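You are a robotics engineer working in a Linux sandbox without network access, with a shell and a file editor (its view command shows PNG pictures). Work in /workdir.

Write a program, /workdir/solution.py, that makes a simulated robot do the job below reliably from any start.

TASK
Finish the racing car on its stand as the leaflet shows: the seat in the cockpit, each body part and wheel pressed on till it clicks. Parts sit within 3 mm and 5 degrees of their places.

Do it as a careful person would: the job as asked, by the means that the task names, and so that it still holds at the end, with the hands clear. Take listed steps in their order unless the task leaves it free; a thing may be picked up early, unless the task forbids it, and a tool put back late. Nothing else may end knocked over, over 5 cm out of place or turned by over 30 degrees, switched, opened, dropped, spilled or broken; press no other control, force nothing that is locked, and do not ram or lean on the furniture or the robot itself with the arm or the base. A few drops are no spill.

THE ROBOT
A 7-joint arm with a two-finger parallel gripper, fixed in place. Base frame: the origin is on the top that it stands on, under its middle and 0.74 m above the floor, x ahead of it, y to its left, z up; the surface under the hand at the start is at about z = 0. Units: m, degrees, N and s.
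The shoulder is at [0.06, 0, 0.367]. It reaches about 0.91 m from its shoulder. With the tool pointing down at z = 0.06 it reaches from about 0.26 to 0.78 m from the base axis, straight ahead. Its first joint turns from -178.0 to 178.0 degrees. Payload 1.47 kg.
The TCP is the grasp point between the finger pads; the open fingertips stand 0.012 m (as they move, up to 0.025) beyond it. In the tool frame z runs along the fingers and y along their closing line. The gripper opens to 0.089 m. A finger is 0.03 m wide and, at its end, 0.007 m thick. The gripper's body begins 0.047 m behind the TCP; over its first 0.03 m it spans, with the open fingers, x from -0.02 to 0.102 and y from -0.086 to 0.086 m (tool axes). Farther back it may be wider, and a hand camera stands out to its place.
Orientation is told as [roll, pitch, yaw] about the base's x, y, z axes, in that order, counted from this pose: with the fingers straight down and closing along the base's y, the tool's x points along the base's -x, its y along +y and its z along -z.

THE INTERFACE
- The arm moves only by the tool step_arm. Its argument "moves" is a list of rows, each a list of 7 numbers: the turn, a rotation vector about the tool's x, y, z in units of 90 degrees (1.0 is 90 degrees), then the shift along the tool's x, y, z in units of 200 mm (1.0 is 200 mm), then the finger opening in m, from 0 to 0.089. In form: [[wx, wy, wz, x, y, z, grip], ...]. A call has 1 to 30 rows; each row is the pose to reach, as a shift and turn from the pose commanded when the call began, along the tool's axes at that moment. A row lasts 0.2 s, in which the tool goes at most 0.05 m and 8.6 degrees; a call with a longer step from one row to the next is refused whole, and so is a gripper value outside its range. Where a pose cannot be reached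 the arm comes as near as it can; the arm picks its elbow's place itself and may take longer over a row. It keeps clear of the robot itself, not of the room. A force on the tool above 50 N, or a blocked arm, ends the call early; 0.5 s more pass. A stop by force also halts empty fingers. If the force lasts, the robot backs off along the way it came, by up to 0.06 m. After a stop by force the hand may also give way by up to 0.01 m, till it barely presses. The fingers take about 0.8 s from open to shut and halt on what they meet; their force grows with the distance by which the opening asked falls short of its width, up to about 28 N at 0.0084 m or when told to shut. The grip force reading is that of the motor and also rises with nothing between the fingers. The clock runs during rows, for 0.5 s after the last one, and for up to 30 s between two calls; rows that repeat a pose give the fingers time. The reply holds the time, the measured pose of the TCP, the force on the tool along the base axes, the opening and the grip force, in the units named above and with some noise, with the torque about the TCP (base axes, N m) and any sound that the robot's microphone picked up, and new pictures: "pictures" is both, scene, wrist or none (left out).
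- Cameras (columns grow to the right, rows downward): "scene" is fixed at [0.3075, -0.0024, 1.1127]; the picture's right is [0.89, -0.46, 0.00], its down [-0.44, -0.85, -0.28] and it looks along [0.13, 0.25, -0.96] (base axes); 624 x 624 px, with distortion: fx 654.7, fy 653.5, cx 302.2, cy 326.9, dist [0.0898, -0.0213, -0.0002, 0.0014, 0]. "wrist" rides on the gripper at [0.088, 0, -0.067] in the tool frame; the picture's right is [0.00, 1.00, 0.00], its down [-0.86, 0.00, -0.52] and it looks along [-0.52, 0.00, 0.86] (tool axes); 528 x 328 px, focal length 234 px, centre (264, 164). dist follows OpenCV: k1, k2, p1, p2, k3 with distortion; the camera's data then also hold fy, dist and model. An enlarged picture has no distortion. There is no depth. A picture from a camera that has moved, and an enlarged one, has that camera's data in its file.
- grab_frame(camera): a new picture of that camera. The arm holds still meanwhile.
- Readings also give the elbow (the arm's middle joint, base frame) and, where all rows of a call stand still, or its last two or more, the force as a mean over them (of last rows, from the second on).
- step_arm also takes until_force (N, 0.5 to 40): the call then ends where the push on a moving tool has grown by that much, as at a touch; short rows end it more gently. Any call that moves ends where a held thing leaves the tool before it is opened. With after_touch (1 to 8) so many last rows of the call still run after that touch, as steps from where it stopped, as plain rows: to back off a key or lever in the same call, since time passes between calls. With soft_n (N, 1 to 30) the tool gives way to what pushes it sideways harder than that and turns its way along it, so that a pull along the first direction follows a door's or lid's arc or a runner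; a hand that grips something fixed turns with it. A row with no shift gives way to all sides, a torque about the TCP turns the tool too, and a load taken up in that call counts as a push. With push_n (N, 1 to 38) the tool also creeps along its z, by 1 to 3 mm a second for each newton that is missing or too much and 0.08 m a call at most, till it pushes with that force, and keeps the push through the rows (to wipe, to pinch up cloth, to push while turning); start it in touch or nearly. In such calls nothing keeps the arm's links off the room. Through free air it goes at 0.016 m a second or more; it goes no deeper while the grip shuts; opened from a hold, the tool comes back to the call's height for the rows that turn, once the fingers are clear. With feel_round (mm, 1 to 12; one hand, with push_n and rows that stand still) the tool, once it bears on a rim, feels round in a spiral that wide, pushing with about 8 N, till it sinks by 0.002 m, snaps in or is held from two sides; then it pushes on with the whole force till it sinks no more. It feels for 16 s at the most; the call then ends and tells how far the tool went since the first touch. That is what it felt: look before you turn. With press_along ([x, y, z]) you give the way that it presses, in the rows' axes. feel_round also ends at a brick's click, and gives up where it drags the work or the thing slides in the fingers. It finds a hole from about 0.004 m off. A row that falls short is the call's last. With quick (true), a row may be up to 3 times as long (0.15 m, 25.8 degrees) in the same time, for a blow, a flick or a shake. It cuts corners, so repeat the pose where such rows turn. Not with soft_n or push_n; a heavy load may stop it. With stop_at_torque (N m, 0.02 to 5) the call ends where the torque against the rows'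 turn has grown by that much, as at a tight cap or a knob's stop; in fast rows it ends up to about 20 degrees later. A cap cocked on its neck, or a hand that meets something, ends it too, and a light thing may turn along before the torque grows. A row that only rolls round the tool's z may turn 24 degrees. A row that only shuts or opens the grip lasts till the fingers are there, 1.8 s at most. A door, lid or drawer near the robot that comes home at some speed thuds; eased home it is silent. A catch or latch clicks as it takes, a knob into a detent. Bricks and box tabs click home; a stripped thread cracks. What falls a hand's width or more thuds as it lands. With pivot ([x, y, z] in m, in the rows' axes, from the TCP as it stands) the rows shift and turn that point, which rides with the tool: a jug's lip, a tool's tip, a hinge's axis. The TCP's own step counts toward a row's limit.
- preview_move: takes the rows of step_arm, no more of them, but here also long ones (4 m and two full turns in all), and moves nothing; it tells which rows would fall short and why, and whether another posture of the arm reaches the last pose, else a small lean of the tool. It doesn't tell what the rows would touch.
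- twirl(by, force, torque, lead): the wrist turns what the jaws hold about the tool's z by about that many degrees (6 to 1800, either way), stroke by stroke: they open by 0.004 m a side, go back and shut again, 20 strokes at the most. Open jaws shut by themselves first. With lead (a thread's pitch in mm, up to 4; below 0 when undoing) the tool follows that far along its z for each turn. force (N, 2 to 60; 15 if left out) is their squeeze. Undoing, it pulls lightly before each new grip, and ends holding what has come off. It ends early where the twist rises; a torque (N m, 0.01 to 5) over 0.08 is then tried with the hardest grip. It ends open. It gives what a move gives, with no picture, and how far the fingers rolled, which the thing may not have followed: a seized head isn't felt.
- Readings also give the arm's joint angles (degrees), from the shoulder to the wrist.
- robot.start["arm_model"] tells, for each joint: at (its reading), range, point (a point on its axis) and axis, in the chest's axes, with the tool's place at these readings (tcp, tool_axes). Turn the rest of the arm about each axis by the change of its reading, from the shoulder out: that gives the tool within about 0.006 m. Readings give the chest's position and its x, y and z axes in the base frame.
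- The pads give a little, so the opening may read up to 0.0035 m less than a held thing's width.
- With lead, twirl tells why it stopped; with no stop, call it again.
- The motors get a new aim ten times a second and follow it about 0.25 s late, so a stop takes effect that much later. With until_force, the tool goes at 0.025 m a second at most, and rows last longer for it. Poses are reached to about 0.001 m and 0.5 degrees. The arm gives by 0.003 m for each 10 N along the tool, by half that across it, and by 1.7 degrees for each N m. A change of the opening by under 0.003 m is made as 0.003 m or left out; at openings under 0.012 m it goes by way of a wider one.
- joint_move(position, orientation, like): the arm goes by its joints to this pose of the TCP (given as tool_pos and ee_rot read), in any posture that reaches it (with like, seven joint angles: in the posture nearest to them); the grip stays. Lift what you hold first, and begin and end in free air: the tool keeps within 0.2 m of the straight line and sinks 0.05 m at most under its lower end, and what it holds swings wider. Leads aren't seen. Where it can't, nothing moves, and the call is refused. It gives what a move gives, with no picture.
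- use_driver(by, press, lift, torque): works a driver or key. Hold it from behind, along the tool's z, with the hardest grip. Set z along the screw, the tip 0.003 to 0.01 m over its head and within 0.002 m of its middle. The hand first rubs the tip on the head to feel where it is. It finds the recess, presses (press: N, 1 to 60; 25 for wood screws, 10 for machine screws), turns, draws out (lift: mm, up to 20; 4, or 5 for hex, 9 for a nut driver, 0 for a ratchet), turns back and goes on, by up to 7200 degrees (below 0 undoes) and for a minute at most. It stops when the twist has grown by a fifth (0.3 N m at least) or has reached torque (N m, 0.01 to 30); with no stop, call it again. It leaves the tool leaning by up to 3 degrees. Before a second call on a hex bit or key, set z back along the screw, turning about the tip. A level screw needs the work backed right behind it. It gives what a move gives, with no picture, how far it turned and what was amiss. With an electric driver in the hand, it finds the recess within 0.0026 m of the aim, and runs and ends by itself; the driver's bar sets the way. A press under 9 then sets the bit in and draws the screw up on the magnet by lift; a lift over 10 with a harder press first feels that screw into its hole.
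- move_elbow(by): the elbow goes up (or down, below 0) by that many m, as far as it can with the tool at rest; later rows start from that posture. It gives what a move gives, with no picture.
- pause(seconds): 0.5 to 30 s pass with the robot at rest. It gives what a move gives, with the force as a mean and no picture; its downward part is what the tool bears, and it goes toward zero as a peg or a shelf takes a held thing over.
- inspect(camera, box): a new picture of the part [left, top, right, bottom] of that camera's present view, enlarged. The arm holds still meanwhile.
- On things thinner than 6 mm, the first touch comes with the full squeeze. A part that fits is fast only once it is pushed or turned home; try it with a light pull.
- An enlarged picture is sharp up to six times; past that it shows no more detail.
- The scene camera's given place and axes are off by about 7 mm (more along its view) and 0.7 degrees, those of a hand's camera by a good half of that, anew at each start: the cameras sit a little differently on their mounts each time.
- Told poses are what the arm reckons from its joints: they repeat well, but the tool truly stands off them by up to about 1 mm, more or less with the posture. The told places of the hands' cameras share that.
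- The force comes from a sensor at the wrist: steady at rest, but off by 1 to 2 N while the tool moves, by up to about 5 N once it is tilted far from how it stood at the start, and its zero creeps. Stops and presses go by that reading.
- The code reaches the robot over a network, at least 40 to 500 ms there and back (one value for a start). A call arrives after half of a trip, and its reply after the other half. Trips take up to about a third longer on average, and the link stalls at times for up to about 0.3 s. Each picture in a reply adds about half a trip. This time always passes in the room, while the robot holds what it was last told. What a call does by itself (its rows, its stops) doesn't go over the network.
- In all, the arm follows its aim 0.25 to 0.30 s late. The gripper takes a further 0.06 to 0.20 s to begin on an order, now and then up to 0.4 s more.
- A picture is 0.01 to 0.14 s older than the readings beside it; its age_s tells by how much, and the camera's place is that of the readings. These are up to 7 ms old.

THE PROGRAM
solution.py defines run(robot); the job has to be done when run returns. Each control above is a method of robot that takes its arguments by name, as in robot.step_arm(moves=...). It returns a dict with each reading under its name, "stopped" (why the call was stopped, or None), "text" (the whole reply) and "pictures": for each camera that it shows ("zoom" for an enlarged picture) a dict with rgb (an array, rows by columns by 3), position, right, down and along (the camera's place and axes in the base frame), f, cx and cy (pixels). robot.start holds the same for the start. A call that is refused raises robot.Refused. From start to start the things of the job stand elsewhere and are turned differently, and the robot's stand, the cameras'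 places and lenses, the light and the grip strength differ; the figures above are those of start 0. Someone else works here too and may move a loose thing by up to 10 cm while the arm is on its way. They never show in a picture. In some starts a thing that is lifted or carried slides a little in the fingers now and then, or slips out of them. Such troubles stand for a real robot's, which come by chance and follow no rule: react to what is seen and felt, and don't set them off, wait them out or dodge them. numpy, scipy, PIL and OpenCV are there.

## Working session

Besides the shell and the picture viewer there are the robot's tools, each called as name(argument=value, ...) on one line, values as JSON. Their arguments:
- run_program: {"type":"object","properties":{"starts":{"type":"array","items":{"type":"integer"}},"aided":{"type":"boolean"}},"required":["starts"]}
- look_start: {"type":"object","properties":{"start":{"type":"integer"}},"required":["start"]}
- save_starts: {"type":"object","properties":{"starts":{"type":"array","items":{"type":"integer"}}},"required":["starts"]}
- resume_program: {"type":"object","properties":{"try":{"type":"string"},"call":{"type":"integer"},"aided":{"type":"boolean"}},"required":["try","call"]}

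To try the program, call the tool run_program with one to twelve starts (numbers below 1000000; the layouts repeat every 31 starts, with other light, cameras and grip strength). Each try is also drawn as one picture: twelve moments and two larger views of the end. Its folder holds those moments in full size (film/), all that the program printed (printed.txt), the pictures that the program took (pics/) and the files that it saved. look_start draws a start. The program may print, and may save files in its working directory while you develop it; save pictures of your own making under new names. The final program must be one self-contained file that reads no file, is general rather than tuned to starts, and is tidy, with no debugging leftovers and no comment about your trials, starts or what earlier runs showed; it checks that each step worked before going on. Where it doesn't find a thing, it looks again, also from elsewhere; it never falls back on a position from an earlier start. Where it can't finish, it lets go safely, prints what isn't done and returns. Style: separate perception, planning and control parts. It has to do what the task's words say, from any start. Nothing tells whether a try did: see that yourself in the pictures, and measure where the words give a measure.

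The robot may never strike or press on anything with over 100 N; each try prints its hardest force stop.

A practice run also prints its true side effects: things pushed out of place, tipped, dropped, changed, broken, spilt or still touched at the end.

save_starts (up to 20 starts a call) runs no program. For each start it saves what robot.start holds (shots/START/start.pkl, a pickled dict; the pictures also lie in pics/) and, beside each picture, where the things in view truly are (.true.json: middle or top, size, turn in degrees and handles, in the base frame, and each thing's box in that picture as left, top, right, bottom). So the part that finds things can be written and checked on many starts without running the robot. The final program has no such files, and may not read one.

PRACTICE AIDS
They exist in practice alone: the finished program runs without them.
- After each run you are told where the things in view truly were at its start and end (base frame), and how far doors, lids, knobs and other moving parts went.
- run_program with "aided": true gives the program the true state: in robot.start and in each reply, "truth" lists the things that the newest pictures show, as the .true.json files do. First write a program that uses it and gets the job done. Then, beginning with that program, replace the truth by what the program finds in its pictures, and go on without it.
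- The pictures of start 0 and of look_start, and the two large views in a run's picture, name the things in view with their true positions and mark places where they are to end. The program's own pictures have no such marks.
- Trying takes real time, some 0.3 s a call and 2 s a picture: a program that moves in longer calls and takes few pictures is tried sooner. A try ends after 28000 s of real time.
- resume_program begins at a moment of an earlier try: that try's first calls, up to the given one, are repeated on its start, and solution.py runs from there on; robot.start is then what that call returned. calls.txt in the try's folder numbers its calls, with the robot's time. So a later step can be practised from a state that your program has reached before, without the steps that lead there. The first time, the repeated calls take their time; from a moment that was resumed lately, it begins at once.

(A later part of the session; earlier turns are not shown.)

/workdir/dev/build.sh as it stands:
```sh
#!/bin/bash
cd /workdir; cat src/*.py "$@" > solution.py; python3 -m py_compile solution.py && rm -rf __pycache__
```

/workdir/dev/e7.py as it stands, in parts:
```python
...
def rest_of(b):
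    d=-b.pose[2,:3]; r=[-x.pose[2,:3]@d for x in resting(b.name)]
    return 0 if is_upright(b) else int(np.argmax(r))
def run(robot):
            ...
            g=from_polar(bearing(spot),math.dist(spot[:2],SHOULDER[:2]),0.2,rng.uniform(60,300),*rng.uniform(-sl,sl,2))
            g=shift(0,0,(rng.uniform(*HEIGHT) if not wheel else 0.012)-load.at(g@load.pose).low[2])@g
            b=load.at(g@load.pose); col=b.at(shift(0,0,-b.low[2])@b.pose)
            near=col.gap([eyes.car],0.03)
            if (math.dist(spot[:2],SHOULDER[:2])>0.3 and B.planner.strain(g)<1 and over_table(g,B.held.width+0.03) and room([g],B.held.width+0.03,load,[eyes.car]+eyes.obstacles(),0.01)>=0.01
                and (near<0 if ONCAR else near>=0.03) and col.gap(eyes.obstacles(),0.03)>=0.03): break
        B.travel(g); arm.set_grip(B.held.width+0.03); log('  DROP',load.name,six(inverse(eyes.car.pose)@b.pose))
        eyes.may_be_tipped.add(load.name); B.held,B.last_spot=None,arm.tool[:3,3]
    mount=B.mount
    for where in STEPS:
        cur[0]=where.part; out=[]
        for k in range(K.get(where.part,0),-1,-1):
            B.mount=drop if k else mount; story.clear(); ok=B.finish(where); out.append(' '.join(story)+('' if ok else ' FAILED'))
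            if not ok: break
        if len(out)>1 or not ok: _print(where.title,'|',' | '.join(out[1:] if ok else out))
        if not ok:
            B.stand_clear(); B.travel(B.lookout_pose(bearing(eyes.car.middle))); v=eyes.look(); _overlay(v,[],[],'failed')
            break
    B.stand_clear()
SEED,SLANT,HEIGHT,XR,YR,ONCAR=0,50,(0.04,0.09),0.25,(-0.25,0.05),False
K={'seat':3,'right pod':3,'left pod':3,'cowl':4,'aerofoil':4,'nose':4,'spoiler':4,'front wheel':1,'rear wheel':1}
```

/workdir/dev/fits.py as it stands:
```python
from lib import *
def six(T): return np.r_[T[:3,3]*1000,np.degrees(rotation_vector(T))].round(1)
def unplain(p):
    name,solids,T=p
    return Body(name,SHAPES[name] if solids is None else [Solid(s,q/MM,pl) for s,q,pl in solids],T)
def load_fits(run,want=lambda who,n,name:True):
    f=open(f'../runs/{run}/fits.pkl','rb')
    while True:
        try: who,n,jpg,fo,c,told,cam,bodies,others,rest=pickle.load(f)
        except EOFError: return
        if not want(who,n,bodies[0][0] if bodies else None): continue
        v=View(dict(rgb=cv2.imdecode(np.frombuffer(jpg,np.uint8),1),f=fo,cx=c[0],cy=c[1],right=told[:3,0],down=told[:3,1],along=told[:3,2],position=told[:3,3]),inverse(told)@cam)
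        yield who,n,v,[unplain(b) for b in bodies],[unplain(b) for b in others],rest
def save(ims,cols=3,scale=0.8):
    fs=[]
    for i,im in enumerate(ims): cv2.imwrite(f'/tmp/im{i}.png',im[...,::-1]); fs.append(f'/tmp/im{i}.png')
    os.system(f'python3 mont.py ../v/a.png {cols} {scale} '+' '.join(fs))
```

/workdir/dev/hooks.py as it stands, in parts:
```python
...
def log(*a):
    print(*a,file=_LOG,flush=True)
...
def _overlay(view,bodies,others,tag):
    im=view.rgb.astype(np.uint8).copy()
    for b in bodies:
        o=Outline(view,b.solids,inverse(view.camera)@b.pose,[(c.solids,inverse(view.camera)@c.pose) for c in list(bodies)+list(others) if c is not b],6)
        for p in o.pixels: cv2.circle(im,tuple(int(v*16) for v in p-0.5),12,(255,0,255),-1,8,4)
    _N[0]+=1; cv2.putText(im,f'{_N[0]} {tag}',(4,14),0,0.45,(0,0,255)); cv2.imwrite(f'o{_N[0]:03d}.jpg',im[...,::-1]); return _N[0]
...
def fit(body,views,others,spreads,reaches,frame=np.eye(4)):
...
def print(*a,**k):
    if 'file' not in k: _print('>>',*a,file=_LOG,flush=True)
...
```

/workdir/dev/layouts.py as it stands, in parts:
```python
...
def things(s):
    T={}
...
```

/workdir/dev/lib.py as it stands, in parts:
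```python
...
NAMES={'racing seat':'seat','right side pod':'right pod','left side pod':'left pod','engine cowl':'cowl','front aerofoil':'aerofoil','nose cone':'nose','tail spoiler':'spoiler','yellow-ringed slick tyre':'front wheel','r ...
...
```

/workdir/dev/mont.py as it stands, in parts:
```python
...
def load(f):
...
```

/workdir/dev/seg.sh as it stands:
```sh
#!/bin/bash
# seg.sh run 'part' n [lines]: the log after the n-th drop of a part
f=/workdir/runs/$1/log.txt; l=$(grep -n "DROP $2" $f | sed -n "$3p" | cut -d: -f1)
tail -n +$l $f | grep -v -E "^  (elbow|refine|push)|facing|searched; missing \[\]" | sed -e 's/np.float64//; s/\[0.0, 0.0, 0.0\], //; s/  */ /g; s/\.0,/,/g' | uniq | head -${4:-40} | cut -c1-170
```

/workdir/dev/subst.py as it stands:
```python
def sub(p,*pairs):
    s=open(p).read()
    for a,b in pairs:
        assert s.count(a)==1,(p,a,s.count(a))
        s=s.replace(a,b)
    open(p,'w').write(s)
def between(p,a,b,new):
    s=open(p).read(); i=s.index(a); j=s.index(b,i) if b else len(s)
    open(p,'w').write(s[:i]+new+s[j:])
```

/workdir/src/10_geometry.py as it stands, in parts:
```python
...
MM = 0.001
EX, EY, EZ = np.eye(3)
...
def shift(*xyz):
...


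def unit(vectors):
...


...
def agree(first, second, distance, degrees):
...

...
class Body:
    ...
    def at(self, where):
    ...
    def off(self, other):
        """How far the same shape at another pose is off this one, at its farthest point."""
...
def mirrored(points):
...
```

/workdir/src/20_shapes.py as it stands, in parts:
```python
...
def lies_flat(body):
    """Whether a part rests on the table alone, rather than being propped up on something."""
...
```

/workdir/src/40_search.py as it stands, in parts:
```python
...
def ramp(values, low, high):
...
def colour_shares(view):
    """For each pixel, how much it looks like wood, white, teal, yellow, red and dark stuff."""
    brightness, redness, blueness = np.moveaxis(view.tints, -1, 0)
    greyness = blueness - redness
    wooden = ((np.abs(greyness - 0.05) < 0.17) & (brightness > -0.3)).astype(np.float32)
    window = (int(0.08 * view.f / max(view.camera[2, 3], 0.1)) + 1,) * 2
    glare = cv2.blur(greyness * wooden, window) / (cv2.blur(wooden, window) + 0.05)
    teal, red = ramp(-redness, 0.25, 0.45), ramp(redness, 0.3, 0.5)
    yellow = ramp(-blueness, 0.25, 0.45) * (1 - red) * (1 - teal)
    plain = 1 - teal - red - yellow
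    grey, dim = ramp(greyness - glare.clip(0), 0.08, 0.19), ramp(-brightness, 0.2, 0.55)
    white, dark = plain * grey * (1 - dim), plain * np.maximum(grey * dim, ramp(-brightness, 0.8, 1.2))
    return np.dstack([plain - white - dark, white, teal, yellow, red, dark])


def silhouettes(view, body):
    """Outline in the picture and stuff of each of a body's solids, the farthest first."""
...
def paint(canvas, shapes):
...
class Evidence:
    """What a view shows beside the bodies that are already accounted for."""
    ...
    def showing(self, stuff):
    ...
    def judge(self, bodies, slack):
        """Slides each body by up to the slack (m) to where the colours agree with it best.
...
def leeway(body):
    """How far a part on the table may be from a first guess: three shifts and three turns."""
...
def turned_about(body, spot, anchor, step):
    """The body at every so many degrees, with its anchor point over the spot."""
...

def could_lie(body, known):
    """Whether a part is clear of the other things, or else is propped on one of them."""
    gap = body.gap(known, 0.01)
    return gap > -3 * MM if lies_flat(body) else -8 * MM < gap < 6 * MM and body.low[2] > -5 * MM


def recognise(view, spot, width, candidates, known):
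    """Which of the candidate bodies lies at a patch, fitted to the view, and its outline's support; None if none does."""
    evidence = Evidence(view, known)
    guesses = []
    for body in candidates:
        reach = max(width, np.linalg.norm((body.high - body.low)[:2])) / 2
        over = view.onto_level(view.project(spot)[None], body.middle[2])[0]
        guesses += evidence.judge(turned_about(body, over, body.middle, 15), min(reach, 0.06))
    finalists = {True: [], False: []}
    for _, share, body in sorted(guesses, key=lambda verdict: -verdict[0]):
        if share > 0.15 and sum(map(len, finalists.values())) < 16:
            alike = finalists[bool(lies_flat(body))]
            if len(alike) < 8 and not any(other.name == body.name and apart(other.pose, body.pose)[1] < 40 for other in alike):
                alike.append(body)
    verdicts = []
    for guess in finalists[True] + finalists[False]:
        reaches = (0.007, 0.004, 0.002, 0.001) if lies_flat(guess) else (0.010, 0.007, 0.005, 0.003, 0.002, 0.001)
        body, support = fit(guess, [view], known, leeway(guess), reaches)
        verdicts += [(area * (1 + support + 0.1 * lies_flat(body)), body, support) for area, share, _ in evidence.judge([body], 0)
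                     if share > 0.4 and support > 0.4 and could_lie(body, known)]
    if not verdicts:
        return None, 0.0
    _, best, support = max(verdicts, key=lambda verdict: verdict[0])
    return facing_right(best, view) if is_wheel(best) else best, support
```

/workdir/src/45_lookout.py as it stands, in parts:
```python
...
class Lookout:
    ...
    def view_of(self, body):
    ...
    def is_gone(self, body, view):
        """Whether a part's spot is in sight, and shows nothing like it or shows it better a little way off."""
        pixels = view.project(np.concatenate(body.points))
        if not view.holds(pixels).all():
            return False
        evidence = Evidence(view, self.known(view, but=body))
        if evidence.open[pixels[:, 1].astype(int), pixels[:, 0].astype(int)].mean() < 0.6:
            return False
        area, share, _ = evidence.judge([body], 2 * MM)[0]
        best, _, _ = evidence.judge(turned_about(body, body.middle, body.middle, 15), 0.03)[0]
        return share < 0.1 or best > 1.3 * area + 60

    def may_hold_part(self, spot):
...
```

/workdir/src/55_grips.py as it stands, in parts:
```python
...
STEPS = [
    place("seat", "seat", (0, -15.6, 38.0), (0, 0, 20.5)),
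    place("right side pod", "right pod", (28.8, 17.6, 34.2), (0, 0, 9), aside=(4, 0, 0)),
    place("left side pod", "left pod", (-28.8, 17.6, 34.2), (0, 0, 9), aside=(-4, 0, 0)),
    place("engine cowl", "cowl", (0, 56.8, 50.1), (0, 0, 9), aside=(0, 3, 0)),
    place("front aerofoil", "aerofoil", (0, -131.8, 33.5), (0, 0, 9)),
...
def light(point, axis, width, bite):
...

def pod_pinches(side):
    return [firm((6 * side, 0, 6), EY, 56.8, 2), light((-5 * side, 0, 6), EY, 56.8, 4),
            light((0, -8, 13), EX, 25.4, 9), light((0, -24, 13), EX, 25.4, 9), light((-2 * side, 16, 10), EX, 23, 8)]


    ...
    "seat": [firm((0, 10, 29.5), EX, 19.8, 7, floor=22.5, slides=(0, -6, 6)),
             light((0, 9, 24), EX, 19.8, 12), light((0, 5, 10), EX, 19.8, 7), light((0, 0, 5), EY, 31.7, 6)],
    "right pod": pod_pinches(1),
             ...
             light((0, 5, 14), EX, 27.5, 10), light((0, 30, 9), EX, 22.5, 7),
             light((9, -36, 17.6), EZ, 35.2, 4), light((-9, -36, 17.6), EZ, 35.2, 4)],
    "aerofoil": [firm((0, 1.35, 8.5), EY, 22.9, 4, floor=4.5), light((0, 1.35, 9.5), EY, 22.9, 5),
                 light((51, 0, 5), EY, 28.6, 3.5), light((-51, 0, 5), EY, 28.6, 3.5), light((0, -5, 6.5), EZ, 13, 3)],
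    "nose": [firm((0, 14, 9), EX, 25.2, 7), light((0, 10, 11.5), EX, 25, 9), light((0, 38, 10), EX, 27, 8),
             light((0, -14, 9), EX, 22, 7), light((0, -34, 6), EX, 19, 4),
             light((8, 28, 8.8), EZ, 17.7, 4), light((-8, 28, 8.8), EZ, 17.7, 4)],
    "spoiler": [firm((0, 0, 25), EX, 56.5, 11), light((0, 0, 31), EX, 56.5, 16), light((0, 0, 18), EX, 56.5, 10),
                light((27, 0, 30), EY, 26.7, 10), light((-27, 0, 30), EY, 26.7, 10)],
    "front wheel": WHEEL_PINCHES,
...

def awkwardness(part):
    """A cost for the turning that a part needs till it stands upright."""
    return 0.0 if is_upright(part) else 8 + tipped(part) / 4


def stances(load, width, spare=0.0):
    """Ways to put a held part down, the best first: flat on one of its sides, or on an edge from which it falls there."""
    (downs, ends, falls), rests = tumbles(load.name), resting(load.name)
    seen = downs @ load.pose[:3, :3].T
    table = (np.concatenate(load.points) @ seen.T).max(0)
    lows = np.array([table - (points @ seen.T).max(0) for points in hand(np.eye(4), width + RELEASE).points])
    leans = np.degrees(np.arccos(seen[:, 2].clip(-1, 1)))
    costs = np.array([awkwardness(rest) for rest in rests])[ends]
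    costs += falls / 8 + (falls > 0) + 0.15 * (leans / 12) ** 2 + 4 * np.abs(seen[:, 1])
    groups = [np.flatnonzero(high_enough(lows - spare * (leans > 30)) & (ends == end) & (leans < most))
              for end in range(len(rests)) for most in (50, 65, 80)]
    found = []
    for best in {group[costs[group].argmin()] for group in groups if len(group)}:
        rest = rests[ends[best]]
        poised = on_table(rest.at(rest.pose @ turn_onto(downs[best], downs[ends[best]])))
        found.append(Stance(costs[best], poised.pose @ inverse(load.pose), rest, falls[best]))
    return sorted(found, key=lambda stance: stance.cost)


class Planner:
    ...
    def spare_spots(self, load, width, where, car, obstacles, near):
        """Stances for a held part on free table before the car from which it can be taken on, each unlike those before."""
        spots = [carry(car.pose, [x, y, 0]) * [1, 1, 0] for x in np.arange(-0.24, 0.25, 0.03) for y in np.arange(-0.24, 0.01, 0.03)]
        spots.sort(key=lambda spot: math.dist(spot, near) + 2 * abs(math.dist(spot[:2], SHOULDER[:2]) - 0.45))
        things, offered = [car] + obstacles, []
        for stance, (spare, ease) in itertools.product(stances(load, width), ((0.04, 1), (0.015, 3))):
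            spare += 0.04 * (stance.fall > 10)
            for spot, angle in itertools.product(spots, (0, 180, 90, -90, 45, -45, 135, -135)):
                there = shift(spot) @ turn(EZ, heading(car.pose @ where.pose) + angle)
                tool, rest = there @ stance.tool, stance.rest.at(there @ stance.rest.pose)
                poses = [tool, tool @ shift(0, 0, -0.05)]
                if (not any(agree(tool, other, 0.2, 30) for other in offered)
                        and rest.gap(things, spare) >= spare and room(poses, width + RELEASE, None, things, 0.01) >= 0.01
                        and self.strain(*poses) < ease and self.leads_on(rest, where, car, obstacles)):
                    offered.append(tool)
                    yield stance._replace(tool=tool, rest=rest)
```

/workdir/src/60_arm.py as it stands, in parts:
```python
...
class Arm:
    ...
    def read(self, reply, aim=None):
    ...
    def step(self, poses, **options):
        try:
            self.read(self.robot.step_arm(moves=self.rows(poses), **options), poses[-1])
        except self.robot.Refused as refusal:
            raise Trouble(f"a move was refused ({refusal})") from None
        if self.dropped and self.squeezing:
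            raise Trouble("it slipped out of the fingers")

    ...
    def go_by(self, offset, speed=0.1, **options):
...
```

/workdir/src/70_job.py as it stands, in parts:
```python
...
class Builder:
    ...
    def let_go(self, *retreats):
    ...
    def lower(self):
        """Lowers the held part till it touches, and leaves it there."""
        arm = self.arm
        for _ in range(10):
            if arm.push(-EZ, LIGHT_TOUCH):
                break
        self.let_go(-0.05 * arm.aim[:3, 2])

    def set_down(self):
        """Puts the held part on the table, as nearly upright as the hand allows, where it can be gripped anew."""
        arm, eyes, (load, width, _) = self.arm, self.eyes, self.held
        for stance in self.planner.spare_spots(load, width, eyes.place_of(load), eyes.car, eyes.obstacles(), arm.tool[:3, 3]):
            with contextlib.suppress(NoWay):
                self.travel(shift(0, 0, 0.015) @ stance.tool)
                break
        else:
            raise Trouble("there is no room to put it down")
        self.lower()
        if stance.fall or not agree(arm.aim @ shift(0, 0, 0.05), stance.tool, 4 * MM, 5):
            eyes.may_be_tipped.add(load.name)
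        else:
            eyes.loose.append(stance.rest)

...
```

```bash
cd /workdir/dev && ./seg.sh 036_start0 'seat' 1 150 | grep -E "rec#|close_on|opening|>>|set down|forgot|FORCE|load_in" | sed 's/step_arm//; s/| force.*//' | head -60; echo;  ./seg.sh 036_start2 'right pod' 3 6; ./seg.sh 036_start4 'cowl' 2 40 | grep -v "fit#"
```

```text
 rec#16 [0.549, 0.033, 0.015] ('seat', [0.5519, 0.0465, 0.0073], -122.3, -0.03, 1.0)
 close_on (3, -1, -12, 0, 14, 0) 0.0317
 call 80  {'until_force': 6.0} stopped in row 4: FORCE 
 opening 0.0518
>> seat: the fingers missed it
 close_on (3, 1, 0, 0, -9, 0) 0.0317
 fit#22 load_in seat sup 1.00 moved [0.36 0.08 0. 0.01 0.01 0.14]
 opening 0.032
 call 102  {'until_force': 3.5} stopped in row 3: FORCE 
 set down
 rec#23 [0.534, 0.018, 0.015] ('seat', [0.532, 0.0043, 0.0077], 58.9, -0.04, 1.0)
 close_on (3, 1, 0, 0, 0, 0) 0.0317
 call 122  {'until_force': 6.0} stopped in row 4: FORCE 
 opening 0.0518
>> seat: the fingers missed it
 close_on (3, -1, -12, 0, 14, 0) 0.0317
 fit#28 load_in seat sup 0.94 moved [ 0.27 -0.21 -0.01 0.01 -0.02 -0.02]
 opening 0.032
 call 144  {'until_force': 3.5} stopped in row 4: FORCE 
 set down
 rec#29 [0.527, -0.004, 0.015] ('seat', [0.5295, 0.0095, 0.0057], 100.7, 0.01, 1.0)
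 close_on (3, 1, 0, 0, 0, 0) 0.0317
 call 163  {'until_force': 6.0} stopped in row 4: FORCE 
 opening 0.0515
>> seat: the fingers missed it
 close_on (3, 1, -12, 0, 14, 0) 0.0317
 fit#35 load_in seat sup 0.82 moved [ 0.16 -0.55 -0.02 0.05 -0.02 0.16]
 opening 0.032
 call 192  {'until_force': 3.5} stopped in row 6: FORCE 
 set down
 rec#36 [0.496, 0.018, 0.015] ('seat', [0.523, 0.0125, 0.0], 80.2, 1, 0.68)
 rec#38 [0.523, 0.012, 0.018] ('seat', [0.5349, 0.0107, 0.0167], -57.1, -0.05, 0.59)
 close_on (0, -1, 0, 0, 0, 0) 0.0198
 rec#40 [0.519, 0.014, 0.018] ('seat', [0.5344, 0.0111, 0.0165], -41.4, -0.03, 0.64)
 opening 0.0338
>> seat: it has been moved
 rec#42 [0.517, 0.014, 0.016] ('seat', [0.5539, -0.011, 0.0171], 57.6, -0.67, 0.51)
 rec#44 [0.544, -0.002, 0.014] ('seat', [0.5492, -0.019, 0.0163], 38.3, -0.63, 0.46)
 close_on (2, -1, -24, 9, 0, 0) 0.0198
 opening 0.0338
>> seat: it has been moved
 rec#47 [0.53, 0.009, 0.022] ('seat', [0.5264, 0.0092, 0.017], -135.8, -0.66, 0.5)
 close_on (1, -1, 0, 0, 0, 0) 0.0198
 opening 0.0338
>> seat: it has been moved
 rec#50 [0.525, 0.009, 0.02] ('seat', [0.5338, 0.0036, 0.0157], -11.6, 0.01, 0.44)
 rec#52 [0.518, 0.012, 0.016] ('seat', [0.5529, -0.0133, 0.0173], 52.2, -0.68, 0.49)
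 rec#54 [0.543, -0.004, 0.014] ('seat', [0.5398, -0.0036, 0.0168], -42.5, -0.02, 0.41)
 close_on (2, -1, -24, 9, 0, 0) 0.0198
 rec#56 [0.542, -0.008, 0.014] ('seat', [0.5496, -0.0223, 0.0172], 29.9, -0.66, 0.57)
 opening 0.0335
>> seat: the fingers missed it
 rec#58 [0.544, -0.009, 0.015] ('seat', [0.5088, 0.0222, 0.0101], -46.7, -0.01, 0.41)
 rec#60 [0.521, 0.018, 0.01] ('seat', [0.521, 0.0341, -0.0028], 35.1, 0.01, 0.8)
>> seat: no grip is to be had
 rec#61 [0.488, 0.025, 0.015] ('seat', [0.5252, 0.0115, -0.0104], -7.3, -0.06, 0.67)
>> seat: no grip is to be had

 DROP right pod [ 39.71 -209.02 71.57 22.01 -13.16 104.29]
== right side pod True call 440 t 678.4
 travel -> [ 19.09 0.44 0.42 180. -0. -27. ] j [-145, 28, 166, 137, -10, 44, 8.0] call 443
 rec#72 [0.315, 0.143, 0.015] ('right pod', [0.3047, 0.1446, 0.0132], 150.7, -0.03, 0.96)
 pick right pod None
>> right side pod: no grip is to be had
 DROP cowl [ 204.54 -198.52 54.88 26.61 38.75 -51.24]
== engine cowl True call 1048 t 1814.2
 travel -> [ 8.73 0.44 0.42 180. 0. -27. ] j [-7, -28, 14, 138, 11, 43, -9.0] call 1050
 rec#245 [0.626, 0.106, 0.015] ('cowl', [0.6288, 0.1254, -0.0116], -45.8, 0.03, 0.93)
 pick cowl None
>> engine cowl: no grip is to be had
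 travel -> [ 18.77 0.6 0.3 117.51 0. 0. ] j [3, 28, 20, 87, -10, 67, -56.0] call 1056
 rec#246 [0.626, 0.105, 0.015] ('cowl', [0.6229, 0.1232, 0.0142], -45.7, -0.03, 0.86)
 pick cowl ((5, 1, 0, 0, 0, 0), (0.0492), False)
 travel -> [ 8.59 0.56 0.13 144.43 1.38 0.99] j [-2, 33, 11, 106, -6, 43, -32.0] call 1062
 pick cowl ((5, 1, 0, 0, 0, 0), (0.0492), False)
 close_on (5, 1, 0, 0, 0, 0) 0.0352
 opening 0.0339
 travel -> [ 9.9 0.5 0.06 315.99 43.86 34.87] j [-1, 68, -7, 64, 35, 98, 108.0] call 1077
 call 1078 step_arm {'until_force': 3.5} stopped in row 18: FORCE | force: [0.9, -1.3, -1.3] / gripper_width: 0.0339
 set down
 travel -> [ 18.58 0.54 0.3 118.67 0. 0. ] j [-0, 15, 21, 105, -6, 61, -57.0] call 1084
 rec#250 [0.516, 0.094, 0.015] ('cowl', [0.5113, 0.0745, 0.0131], 129.6, -0.02, 0.97)
 pick cowl ((5, -1, 0, 0, 0, 0), (0.0492), False)
 travel -> [ 13.59 0.48 0.13 154.11 -1.25 -0.61] j [2, 21, 12, 127, -10, 32, -18.0] call 1090
 pick cowl ((5, -1, 0, 0, 0, 0), (0.0492), False)
 close_on (5, -1, 0, 0, 0, 0) 0.0352
 opening 0.0339
 travel -> [ 9.91 0.5 0.06 135.27 43.24 35.8 ] j [-19, 71, 24, 65, 10, 92, -59.0] call 1103
 call 1104 step_arm {'until_force': 3.5} stopped in row 20: FORCE | force: [1, -1.2, -2.5] / gripper_width: 0.0339
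 set down
 travel -> [ 18.59 0.53 0.3 118.68 0. 0. ] j [-8, 15, 30, 105, -8, 62, -56.0] call 1109
 rec#254 [0.514, 0.094, 0.015] ('cowl', [0.5107, 0.0741, 0.0137], 133.5, -0.03, 0.97)
 pick cowl ((4, -1, 0, 0, 0, 0), (0.0492), False)
 travel -> [ 13.81 0.48 0.11 150.46 -1.3 -0.74] j [-4, 24, 18, 127, -16, 30, -17.0] call 1115
 pick cowl ((4, -1, 0, 0, 0, 0), (0.0492), False)
 close_on (4, -1, 0, 0, 0, 0) 0.0352
```

```bash
cd /workdir/dev && python3 mont.py ../v/a.png 4 0.65 ../runs/036_start0/o0{16,19,22,23,26,28,36,38,44,60}.jpg ../runs/036_start2/o072.jpg ../runs/036_start4/o245.jpg; grep -n -B1 -A3 "forgot" ../runs/036_*/log.txt | grep forgot
```

```text
../runs/036_start4/log.txt:47:  forgot rear wheel 17
../runs/036_start4/log.txt:58:  forgot rear wheel 22
../runs/036_start4/log.txt:186:  forgot front wheel 55
../runs/036_start4/log.txt:187:  forgot rear wheel 56
../runs/036_start4/log.txt:199:  forgot front wheel 64
../runs/036_start4/log.txt:200:  forgot rear wheel 65
../runs/036_start4/log.txt:210:  forgot front wheel 71
../runs/036_start4/log.txt:236:  forgot front wheel 89
../runs/036_start4/log.txt:245:  forgot front wheel 95
../runs/036_start4/log.txt:273:  forgot rear wheel 108
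../runs/036_start4/log.txt:274:  forgot front wheel 109
../runs/036_start4/log.txt:286:  forgot front wheel 117
../runs/036_start4/log.txt:287:  forgot rear wheel 118
../runs/036_start4/log.txt:297:  forgot front wheel 124
../runs/036_start4/log.txt:328:  forgot front wheel 147
```

View /workdir/v/a.png

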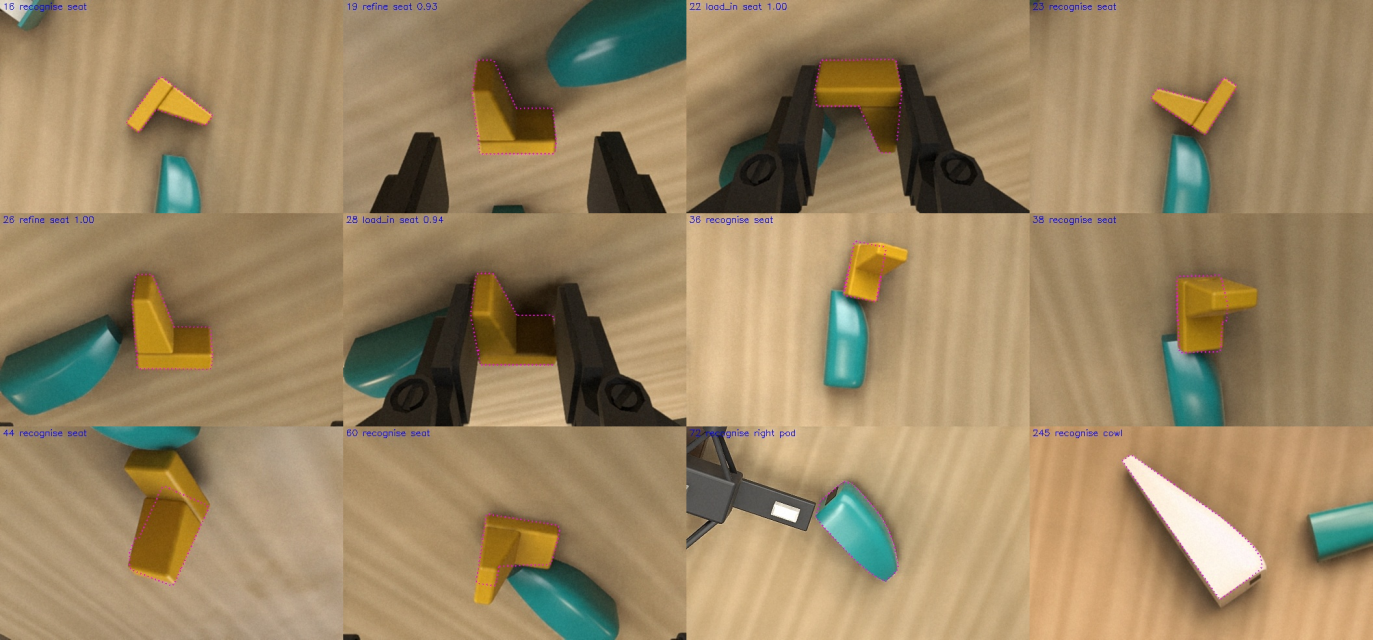

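```bash
cd /workdir/dev && head -24 ../runs/036_start0/log.txt | grep -E "rec#|searched" | cut -c1-140; python3 mont.py ../v/a.png 3 0.8 ../runs/036_start4/o0{17,22,55,56,64,71}.jpg
```

```text
   rec#1 [0.282, 0.225, 0.015] ('seat', [0.2826, 0.2272, -0.0001], 158.8, 1.0, 0.97)
   rec#2 [0.489, 0.179, 0.015] ('aerofoil', [0.4904, 0.1776, 0.0], 60.7, 1.0, 0.89)
   rec#3 [0.392, 0.107, 0.015] ('left pod', [0.3902, 0.1022, 0.0], 135.4, 1.0, 1.0)
   rec#4 [0.538, 0.325, 0.015] ('front wheel', [0.5348, 0.3247, 0.0208], 179.9, 1.0, 0.71)
   rec#5 [0.202, 0.325, 0.015] ('front wheel', [0.2051, 0.3248, 0.0208], 179.9, 1.0, 0.91)
   rec#6 [0.614, 0.325, 0.015] ('rear wheel', [0.6109, 0.3246, 0.0213], -0.1, 1.0, 0.98)
   rec#7 [0.613, 0.125, 0.015] ('spoiler', [0.6091, 0.1292, -0.0001], -121.1, 1.0, 0.79)
   rec#8 [0.085, 0.449, 0.015] ('cowl', [0.0566, 0.4243, 0.0], 121.5, 1.0, 0.97)
   rec#9 [0.683, 0.423, 0.015] ('nose', [0.7036, 0.4268, -0.0], 97.1, 1.0, 1.0)
   rec#10 [-0.13, 0.547, 0.015] None
```

View /workdir/v/a.png

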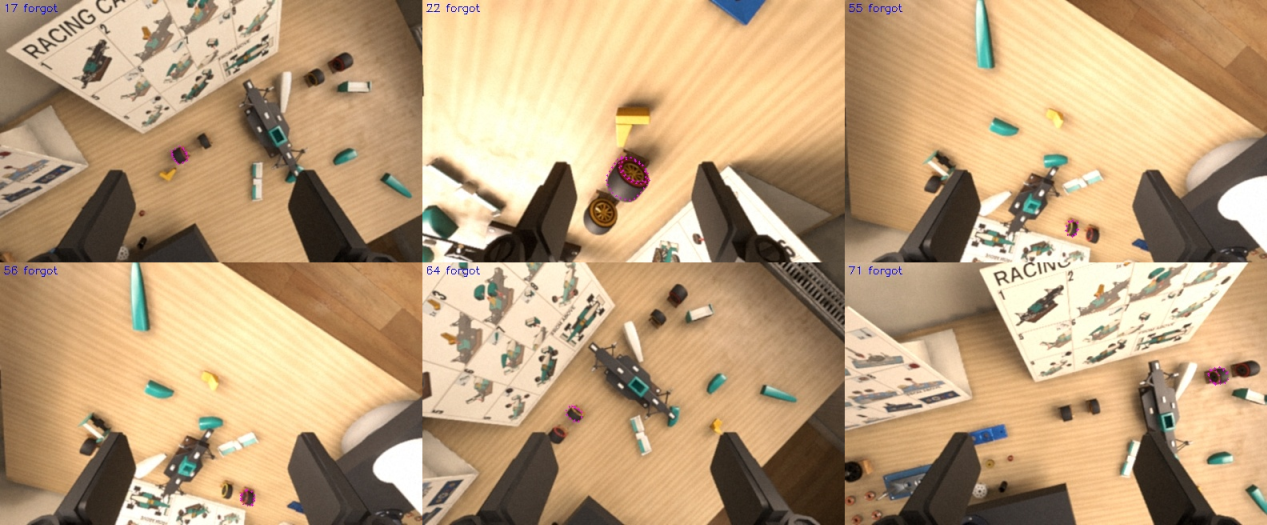

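```bash
cd /workdir/dev && sed -n 24,40p ../runs/036_start0/log.txt | cut -c1-140; python3 mont.py ../v/a.png 3 0.8 ../runs/036_start0/o0{10,11,12}.jpg
```

```text
   facing eye 0.10 gold 0.00 flipped False
   rec#11 [0.127, 0.322, 0.015] ('rear wheel', [0.1294, 0.3239, 0.0213], -0.1, 1.0, 0.98)
   rec#12 [-0.052, 0.318, 0.015] ('right pod', [-0.073, 0.3207, 0.0], 90.4, 1.0, 0.62)
  searched; missing []
  pick seat ((0, -1, 0, 0, 0, 0), np.float64(0.0338), [0.0, 0.0, 0.0], True)
  elbow [67.0, -5.0, -23.0, 162.0, -5.0, 23.0, -20.0] [0. 0. 0. 0. 0. 0.] t: 48.8
  travel -> [ 44.82   0.31   0.13 156.02   0.08   0.03] j [67.0, -5.0, -23.0, 162.0, -5.0, 23.0, -20.0] call 40
   fit#13 refine seat sup 0.99 moved [-0.3   0.3  -0.02 -0.03  0.   -0.46]
  refine seat [282.31 227.47  -0.13   0.13   0.12 158.34]
  pick seat ((0, -1, 0, 0, 0, 0), np.float64(0.0338), [0.0, 0.0, 0.0], True)
  close_on (0, -1, 0, 0, 0, 0) 0.0198
   fit#14 refine seat sup 0.99 moved [-0.14 -0.27  0.08 -0.   -0.02  0.25]
  refine seat [282.18 227.2   -0.05   0.1    0.11 158.59]
   fit#15 load_in seat sup 0.89 moved [ 0.86  0.74  0.01  0.   -0.    0.64]
   opening 0.0202
  elbow [38.0, 34.0, -28.0, 118.0, -19.0, 30.0, 16.0] [0. 0. 0. 0. 0. 0.] t: 68.5
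  travel -> [  4.8    0.52   0.1  169.91 -23.92  -6.19] j [38.0, 34.0, -28.0, 118.0, -19.0, 30.0, 16.0] call 55
```

View /workdir/v/a.png

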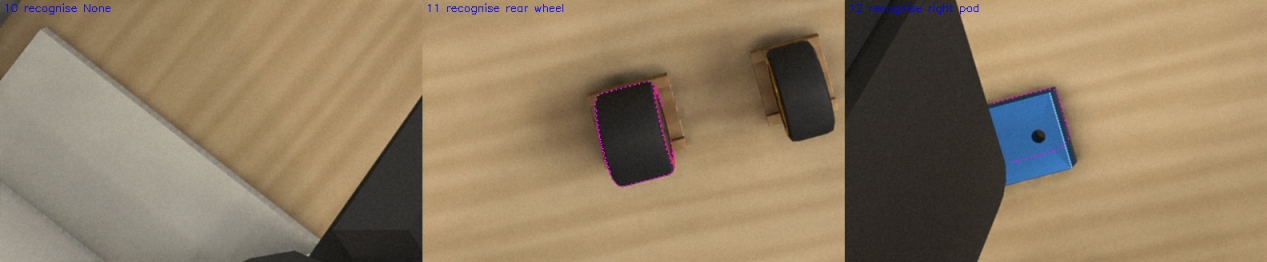

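```bash
cd /workdir/dev && cat layouts.py | head -20; cat > t_false.py <<'P'
from fits import *
from layouts import things
rows=[]
for d in sorted(glob.glob('../runs/03[0-6]_start*')):
    r=os.path.basename(d); s=int(r.split('start')[1])
    if not os.path.exists(d+'/fits.pkl'): continue
    T=things(s%31); L=open(d+'/log.txt').read(); first=L.split('searched')[0]; nmax=max([int(x.split()[0]) for x in first.split('rec#')[1:]] or [0])
    for who,n,v,b,o,rest in load_fits(r,lambda who,n,name: who=='recognise' and name and n<=nmax):
        b=b[0]; ok=any(NAMES.get(t['name'])==b.name and math.dist(t['centre'][:2],b.middle[:2])<0.012 for t in T)
        e=Evidence(v,o); a,sh,_=e.judge([b],0)[0]; m=paint(np.zeros(e.open.shape,np.uint8),[(q,1) for q,_ in silhouettes(v,b)])>0
        _,sup=fit(b,[v],o,leeway(b),(0.001,)); t=v.tints[m&e.open&e.showing('teal')]
        rows.append((ok,r,n,b.name,sup,sh,(m&e.open).sum()/m.sum(),np.percentile(t[:,2],[50,90]) if len(t)>200 else None))
for x in rows:
    if not x[0] or x[4]<0.6 or x[5]<0.55 or x[6]<0.7: print(x[:4],np.round(x[4:7],2),x[7])
good=[x for x in rows if x[0]]; print(len(good),np.percentile([x[4:7] for x in good],[1,5,50],axis=0))
print('teal blueness',np.percentile([x[7] for x in good if x[7] is not None],[0,50,95,100],axis=0))
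P
python3 t_false.py
```

```text
import pickle,json,numpy as np,cv2
def things(s):
    T={}
    for c in ('scene','wrist'):
        for t in json.load(open(f'/workdir/shots/{s}/pics/000_{c}.true.json'))['things']:
            T[(t['name'],tuple(t['centre']))]=t
    return list(T.values())
if __name__=='__main__':
    tiles=[]
    for s in range(31):
        T=things(s); im=np.full((330,330,3),255,np.uint8)
        ty=[t for t in T if 'tyre' in t['name']]; c=np.mean([t['centre'][:2] for t in ty],0); a=np.radians(ty[0]['yaw'])
        Rw=np.array([[np.cos(a),np.sin(a)],[-np.sin(a),np.cos(a)]])
        def px(p):
            q=Rw@(np.array(p[:2])-c); return (int(165+q[0]*380),int(95-q[1]*380))
        out=[]
        for t in T:
            r=np.hypot(t['centre'][0]-0.06,t['centre'][1])
            if (r>0.69 or r<0.24) and 'leaf' not in t['name']: out.append(f"{t['name'].split()[-2][:5]}{t['name'].split()[-1][:4]} {r:.3f}")
            y=np.radians(t['yaw']); R=np.array([[np.cos(y),-np.sin(y)],[np.sin(y),np.cos(y)]]); sx,sy=t['size'][:2]
(True, '030_start18', 2, 'cowl') [0.57 0.69 1.  ] None
(True, '032_start23', 8, 'aerofoil') [0.82 0.73 0.47] [0.229 0.236]
(True, '032_start23', 9, 'spoiler') [0.99 0.82 0.56] [0.07  0.193]
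(True, '032_start28', 7, 'rear wheel') [0.97 0.8  0.56] None
(True, '032_start28', 11, 'nose') [1.   0.89 0.64] [0.215 0.22 ]
(True, '033_start0', 8, 'cowl') [1.   0.8  0.36] None
(True, '033_start5', 2, 'cowl') [0.5 0.8 1. ] None
(True, '034_start12', 13, 'seat') [0.99 0.5  1.  ] None
(True, '034_start8', 9, 'cowl') [0.6  0.63 1.  ] None
(True, '035_start0', 8, 'cowl') [0.98 0.93 0.42] None
(False, '035_start0', 12, 'right pod') [0.62 0.77 0.55] [0.673 0.686]
(True, '035_start2', 6, 'cowl') [0.58 0.62 1.  ] None
(True, '035_start2', 8, 'aerofoil') [0.76 0.67 0.43] [0.19  0.198]
(True, '036_start0', 8, 'cowl') [0.97 0.82 0.37] None
(False, '036_start0', 12, 'right pod') [0.62 0.78 0.52] [0.675 0.688]
(True, '036_start2', 6, 'cowl') [0.58 0.63 1.  ] None
(True, '036_start2', 8, 'aerofoil') [0.88 0.7  0.44] [0.191 0.198]
(True, '036_start4', 5, 'front wheel') [0.68 0.52 1.  ] None
(True, '036_start4', 10, 'seat') [0.41 0.54 1.  ] None
319 [[0.579 0.609 0.429]
 [0.729 0.681 0.896]
 [0.966 0.824 1.   ]]
teal blueness [[0.018 0.088]
 [0.209 0.223]
 [0.232 0.249]
 [0.264 0.269]]
```

```bash
cd /workdir && python3 - <<'P'
exec(open('dev/subst.py').read())
sub('src/40_search.py',
('''and dark stuff."""''','''and dark stuff; blue is none of them."""'''),
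("    return np.dstack([plain - white - dark, white, teal, yellow, red, dark])","    return np.dstack([plain - white - dark, white, teal, yellow, red, dark]) * ramp(-blueness, -0.55, -0.42)[..., None]"),
('''    """Whether a part is clear of the other things, or else is propped on one of them."""
    gap = body.gap(known, 0.01)
    return gap > -3 * MM if lies_flat(body) else -8 * MM < gap < 6 * MM and body.low[2] > -5 * MM
''','''    """Whether a part on the table is clear of the other things, or one that isn't is propped on them."""
    gap = body.gap(known, 0.01)
    return body.low[2] > -4 * MM and (gap > -3 * MM if flat else -8 * MM < gap < 6 * MM)
'''),("def could_lie(body, known):","def could_lie(body, flat, known):"),
('''    for guess in finalists[True] + finalists[False]:
        reaches = (0.007, 0.004, 0.002, 0.001) if lies_flat(guess) else (0.010, 0.007, 0.005, 0.003, 0.002, 0.001)
        body, support = fit(guess, [view], known, leeway(guess), reaches)
        verdicts += [(area * (1 + support + 0.1 * lies_flat(body)), body, support) for area, share, _ in evidence.judge([body], 0)
                     if share > 0.4 and support > 0.4 and could_lie(body, known)]
''','''    for flat, reaches in ((True, (0.007, 0.004, 0.002, 0.001)), (False, (0.010, 0.007, 0.005, 0.003, 0.002, 0.001))):
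        for body, support in (fit(guess, [view], known, leeway(guess), reaches) for guess in finalists[flat]):
            verdicts += [(area * (1 + support + 0.1 * flat), body, support) for area, share, _ in evidence.judge([body], 0)
                         if share > 0.4 and support > 0.4 and could_lie(body, flat, known)]
'''))
sub('src/45_lookout.py',('''        best, _, _ = evidence.judge(turned_about(body, body.middle, body.middle, 15), 0.03)[0]
        return share < 0.1 or best > 1.3 * area + 60
''','''        best, _, slid = evidence.judge([body], 0.03)[0]
        return share < 0.1 or (best > 1.3 * area + 60 and slid.off(body) > 6 * MM)
'''))
sub('src/55_grips.py',
("light((-2 * side, 16, 10), EX, 23, 8)]","light((-2 * side, 16, 10), EX, 23, 8),\n            light((0, -14, 11.5), EZ, 23, 8)]"),
("light((0, 9, 24), EX, 19.8, 12), light((0, 5, 10), EX, 19.8, 7), light((0, 0, 5), EY, 31.7, 6)],",
 "light((0, 9, 24), EX, 19.8, 12), light((0, 5, 10), EX, 19.8, 7), light((0, 0, 5), EY, 31.7, 6),\n             light((0, 12, 17.85), EZ, 35.7, 6)],"),
("             light((9, -36, 17.6), EZ, 35.2, 4), light((-9, -36, 17.6), EZ, 35.2, 4)],","             *from_either_side((9, -36, 17.6), EZ, 35.2, 4), *from_either_side((7, -10, 16), EZ, 32.5, 4)],"),
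("light((51, 0, 5), EY, 28.6, 3.5), light((-51, 0, 5), EY, 28.6, 3.5), light","*from_either_side((51, 0, 5), EY, 28.6, 3.5), light"),
("             light((8, 28, 8.8), EZ, 17.7, 4), light((-8, 28, 8.8), EZ, 17.7, 4)],","             *from_either_side((8, 28, 8.8), EZ, 17.7, 4), *from_either_side((6, -5, 8), EZ, 16.4, 4)],"),
("                light((27, 0, 30), EY, 26.7, 10), light((-27, 0, 30), EY, 26.7, 10)],","                *from_either_side((27, 0, 30), EY, 26.7, 10), *from_either_side((27, 3, 20.3), EZ, 40.6, 10)],"),
('''def pod_pinches(side):''','''def from_either_side(point, axis, width, bite):
    return [light(spot, axis, width, bite) for spot in [point] + mirrored([point])]


def pod_pinches(side):'''),
('''def awkwardness(part):''','''def retreat_from(tool):
    """The shift that takes the open hand off a part on the table; a leaning hand goes level, lest it tip the part back."""
    back = -tool[:3, 2]
    return 0.05 * (back if back[2] > 0.87 else unit(back * [1, 1, 0]))


def awkwardness(part):'''),
("poses = [tool, tool @ shift(0, 0, -0.05)]","poses = [tool, shift(retreat_from(tool)) @ tool]"),
("for most in (50, 65, 80)]","for most in (50, 65, 78, 88)]"))
sub('src/70_job.py',('''        """Lowers the held part till it touches, and leaves it there."""''','''        """Lowers the held part till it touches, and leaves it there; returns the tool's pose at the touch."""'''),
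("        self.let_go(-0.05 * arm.aim[:3, 2])\n","        touch = arm.aim\n        self.let_go(retreat_from(touch))\n        return touch\n"),
('''        self.lower()
        if stance.fall or not agree(arm.aim @ shift(0, 0, 0.05), stance.tool, 4 * MM, 5):''','''        if not agree(self.lower(), stance.tool, 4 * MM, 5) or stance.fall:'''))
P
dev/build.sh dev/hooks.py dev/e7.py; cd dev; python3 t_tipped.py | grep -E "tipped [1-9]|NO|^nose" -A0 | cut -c1-140
```

```text
   2 [-0.   0.1  1. ] 100 (1, -1, -12, 0, 0, 0) -> tipped 93 fall 16 polar [ 17.39   0.54   0.03 286.84 -57.49  17.6 ] 4.7s
--
nose [235 274  97 100] 0.2s
   1 [-0.  -0.1  1. ] 100 (2, -1, -12, 0, 0, 0) -> tipped 93 fall 31 polar [  4.44   0.5    0.06 138.49  74.77  13.12] 3.6s
--
   3 [-0.  -0.1  1. ] 100 (2, -1, -12, 0, 0, 0) -> tipped 87 fall 24 polar [ 16.77   0.54   0.03 286.48 -50.03  15.29] 5.7s
```

run_program(starts=[0,2,4], aided=true)

```text
start 0: the program ran to its end; ended at 2986 s after 1950 calls; force stops 0; side effects: none; picture: runs/037_start0/film.png
truly, at the start (base frame, m): racing seat middle [0.282, 0.227, 0.018], turned 159.0 degrees; front aerofoil middle [0.491, 0.178, 0.008], turned 61.0 degrees; nose cone middle [0.704, 0.427, 0.009], turned 97.0 degrees; left side pod middle [0.39, 0.102, 0.012], turned 136.0 degrees; right side pod middle [0.493, 0.023, 0.012], turned -93.0 degrees; engine cowl middle [0.056, 0.424, 0.018], turned 122.0 degrees; tail spoiler middle [0.609, 0.129, 0.021], turned -121.0 degrees; yellow-ringed slick tyre middle [0.206, 0.325, 0.024], turned 0.0 degrees; red-ringed slick tyre middle [0.13, 0.325, 0.024], turned 0.0 degrees; yellow-ringed slick tyre middle [0.534, 0.325, 0.024], turned 0.0 degrees; red-ringed slick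 tyre middle [0.61, 0.325, 0.024], turned 0.0 degrees; car leaflet middle [0.419, 0.538, 0.133], turned -1.0 degrees
truly, at the end (base frame, m): racing seat middle [0.37, 0.25, 0.056], turned 0.0 degrees; front aerofoil middle [0.37, 0.133, 0.041], turned 0.0 degrees; nose cone middle [0.37, 0.175, 0.059], turned 0.0 degrees; left side pod middle [0.342, 0.283, 0.046], turned 0.0 degrees; right side pod middle [0.399, 0.283, 0.046], turned 0.0 degrees; engine cowl middle [0.37, 0.322, 0.068], turned 0.0 degrees; tail spoiler middle [0.37, 0.392, 0.071], turned 0.0 degrees; yellow-ringed slick tyre middle [0.32, 0.183, 0.05], turned 90.0 degrees; red-ringed slick tyre middle [0.321, 0.359, 0.05], turned 90.0 degrees; yellow-ringed slick tyre middle [0.421, 0.183, 0.05], turned -90.0 degrees; red-ringed slick tyre middle [0.42, 0.359, 0.05], turned 90.0 degrees; car leaflet middle [0.419, 0.538, 0.133], turned -1.0 degrees
seat | 1 1 1 1 0 | 1 1 0 | 4 4 0
right side pod | 2 4 0 | 1 2 3 0 | 0
left side pod | 2 4 0 | 0 | 0
engine cowl | 0 | 1 1 1 1 1 1 0 | 0p 0 | 0
front aerofoil | 0 | 1 0 | 0 | 0
nose cone | 0 | 0 | 0 | 1 0
tail spoiler | 1 0 | 1 0 | 1 0 | 3 1 0
right front wheel | 0
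left front wheel | 0
right rear wheel | 2
left rear wheel | 0

start 2: the program ran to its end; ended at 3581 s after 2150 calls; force stops 0; side effects: none; picture: runs/037_start2/film.png
truly, at the start (base frame, m): racing seat middle [0.19, 0.248, 0.018], turned -37.0 degrees; front aerofoil middle [0.468, 0.084, 0.008], turned -136.0 degrees; nose cone middle [0.5, 0.296, 0.009], turned -62.0 degrees; left side pod middle [0.015, 0.461, 0.012], turned 134.0 degrees; right side pod middle [0.347, 0.178, 0.012], turned -66.0 degrees; engine cowl middle [0.462, 0.2, 0.018], turned 85.0 degrees; tail spoiler middle [0.69, 0.33, 0.021], turned 78.0 degrees; yellow-ringed slick tyre middle [0.156, 0.375, 0.024], turned 0.0 degrees; red-ringed slick tyre middle [0.08, 0.375, 0.024], turned 0.0 degrees; yellow-ringed slick tyre middle [0.484, 0.375, 0.024], turned 0.0 degrees; red-ringed slick tyre middle [0.56, 0.375, 0.024], turned 0.0 degrees; car leaflet middle [0.325, 0.563, 0.133], turned 0.0 degrees
truly, at the end (base frame, m): racing seat middle [0.32, 0.3, 0.056], turned 1.0 degrees; front aerofoil middle [0.32, 0.183, 0.041], turned 1.0 degrees; nose cone middle [0.32, 0.225, 0.059], turned 0.0 degrees; left side pod middle [0.292, 0.333, 0.046], turned 0.0 degrees; right side pod middle [0.349, 0.333, 0.046], turned 0.0 degrees; engine cowl middle [0.32, 0.372, 0.068], turned 0.0 degrees; tail spoiler middle [0.32, 0.442, 0.071], turned 0.0 degrees; yellow-ringed slick tyre middle [0.27, 0.233, 0.05], turned -90.0 degrees; red-ringed slick tyre middle [0.271, 0.409, 0.05], turned 90.0 degrees; yellow-ringed slick tyre middle [0.371, 0.233, 0.05], turned -90.0 degrees; red-ringed slick tyre middle [0.37, 0.409, 0.05], turned -90.0 degrees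; car leaflet middle [0.325, 0.563, 0.133], turned 0.0 degrees
seat | 1 1 1 !been_moved 1 1 1 1 0 | 2 0 | 2 2 0
right side pod | 1 1 1 !it_slipped_out_of_the_fingers 1 1 1 1 1 1 0 | 0 | 0
left side pod | 3 3 3 0 | 0 | 2 4 0
engine cowl | 0p 0 | 1 1 1 1 1 1 1 0 | 1 !it_slipped_out_of_the_fingers 0 | 2 0
front aerofoil | 1 0 | 0 | 0 | 0
nose cone | 1 0 | 1 0 | 0 | 0 !it_slipped_out_of_the_fingers 0
tail spoiler | 0 | 0 | 2 0 | 1 0
right front wheel | 2
left front wheel | 0
right rear wheel | 0
left rear wheel | 1 0

start 4: the program ran to its end; ended at 3222 s after 1827 calls; force stops 0; side effects: none; picture: runs/037_start4/film.png
truly, at the start (base frame, m): racing seat middle [0.75, 0.161, 0.018], turned -43.0 degrees; front aerofoil middle [0.324, 0.205, 0.008], turned 60.0 degrees; nose cone middle [0.654, -0.007, 0.009], turned 24.0 degrees; left side pod middle [0.421, 0.171, 0.012], turned 125.0 degrees; right side pod middle [0.56, 0.147, 0.012], turned 89.0 degrees; engine cowl middle [0.498, 0.38, 0.018], turned 152.0 degrees; tail spoiler middle [0.659, 0.303, 0.021], turned 148.0 degrees; yellow-ringed slick tyre middle [0.256, 0.375, 0.024], turned 0.0 degrees; red-ringed slick tyre middle [0.18, 0.375, 0.024], turned 0.0 degrees; yellow-ringed slick tyre middle [0.584, 0.375, 0.024], turned 0.0 degrees; red-ringed slick tyre middle [0.66, 0.375, 0.024], turned 0.0 degrees
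truly, at the end (base frame, m): racing seat middle [0.42, 0.3, 0.056], turned 0.0 degrees; front aerofoil middle [0.42, 0.184, 0.041], turned -1.0 degrees; nose cone middle [0.42, 0.225, 0.059], turned 0.0 degrees; left side pod middle [0.392, 0.333, 0.046], turned 0.0 degrees; right side pod middle [0.448, 0.333, 0.046], turned 0.0 degrees; engine cowl middle [0.42, 0.372, 0.068], turned 0.0 degrees; tail spoiler middle [0.42, 0.443, 0.071], turned 0.0 degrees; yellow-ringed slick tyre middle [0.369, 0.233, 0.05], turned 90.0 degrees; red-ringed slick tyre middle [0.37, 0.409, 0.05], turned 90.0 degrees; yellow-ringed slick tyre middle [0.471, 0.233, 0.05], turned -90.0 degrees; red-ringed slick tyre middle [0.47, 0.409, 0.05], turned 90.0 degrees; car leaflet middle [0.327, 0.575, 0.133], turned 1.0 degrees; gear spacer middle [-0.002, 0.285, 0.004], turned 0.0 degrees
seat | 3 0 | 4 0 | 3 0
right side pod | 1 0 | 0 | 3 !been_moved 0
left side pod | 0 | 0 | 0
engine cowl | 3 0 | 0 | 1 !been_moved 2 0 | 2 0
front aerofoil | 0 | 0 | 0 | 0
nose cone | 1 0 | 0 | !no_grip_is_to_be_had 2p !been_moved 2p 0 | 3 1 0
tail spoiler | 2 0 | 1 0 | 1 0 | 1 0
right front wheel | 0
left front wheel | 0
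right rear wheel | 0
left rear wheel | 0
```

```bash
cd /workdir && python3 - <<'P'
exec(open('dev/subst.py').read())
sub('dev/e7.py',("    mount=B.mount\n","""    mount=B.mount
    ss=B.planner.spare_spots
    def spare_spots(*a):
        for s in ss(*a):
            log(f'  stance to {rest_of(s.rest)} fall {s.fall:.0f} lean {np.degrees(np.arccos(-s.tool[2,2])):.0f} side {s.tool[2,1]:.2f} x {s.tool[2,0]:.2f}'); story.append(f'>{rest_of(s.rest)}/{s.fall:.0f}'); yield s
    B.planner.spare_spots=spare_spots
    lg=B.let_go
    def let_go(*r):
        import sys
        if not SNAP or sys._getframe(1).f_code.co_name!='lower' or arm.tool[2,2]<-0.87: return lg(*r)
        b=B.held.load.at(arm.tool@B.held.load.pose)
        def snap(t): log('   snap',_overlay(eyes.view_of(b),[b],[],t))
        snap('touch'); lg(); snap('open'); arm.go_by(r[0],0.04); snap('back')
    B.let_go=let_go
"""),("K={'seat':3,'right pod':3,'left pod':3,'cowl':4,","SNAP=True\nK={'seat':3,'right pod':3,'left pod':3,'cowl':4,"),
("    for where in STEPS:\n        cur","    for where in STEPS[:4]:\n        cur"))
P
dev/build.sh dev/hooks.py dev/e7.py
```

```text
(no output)
```

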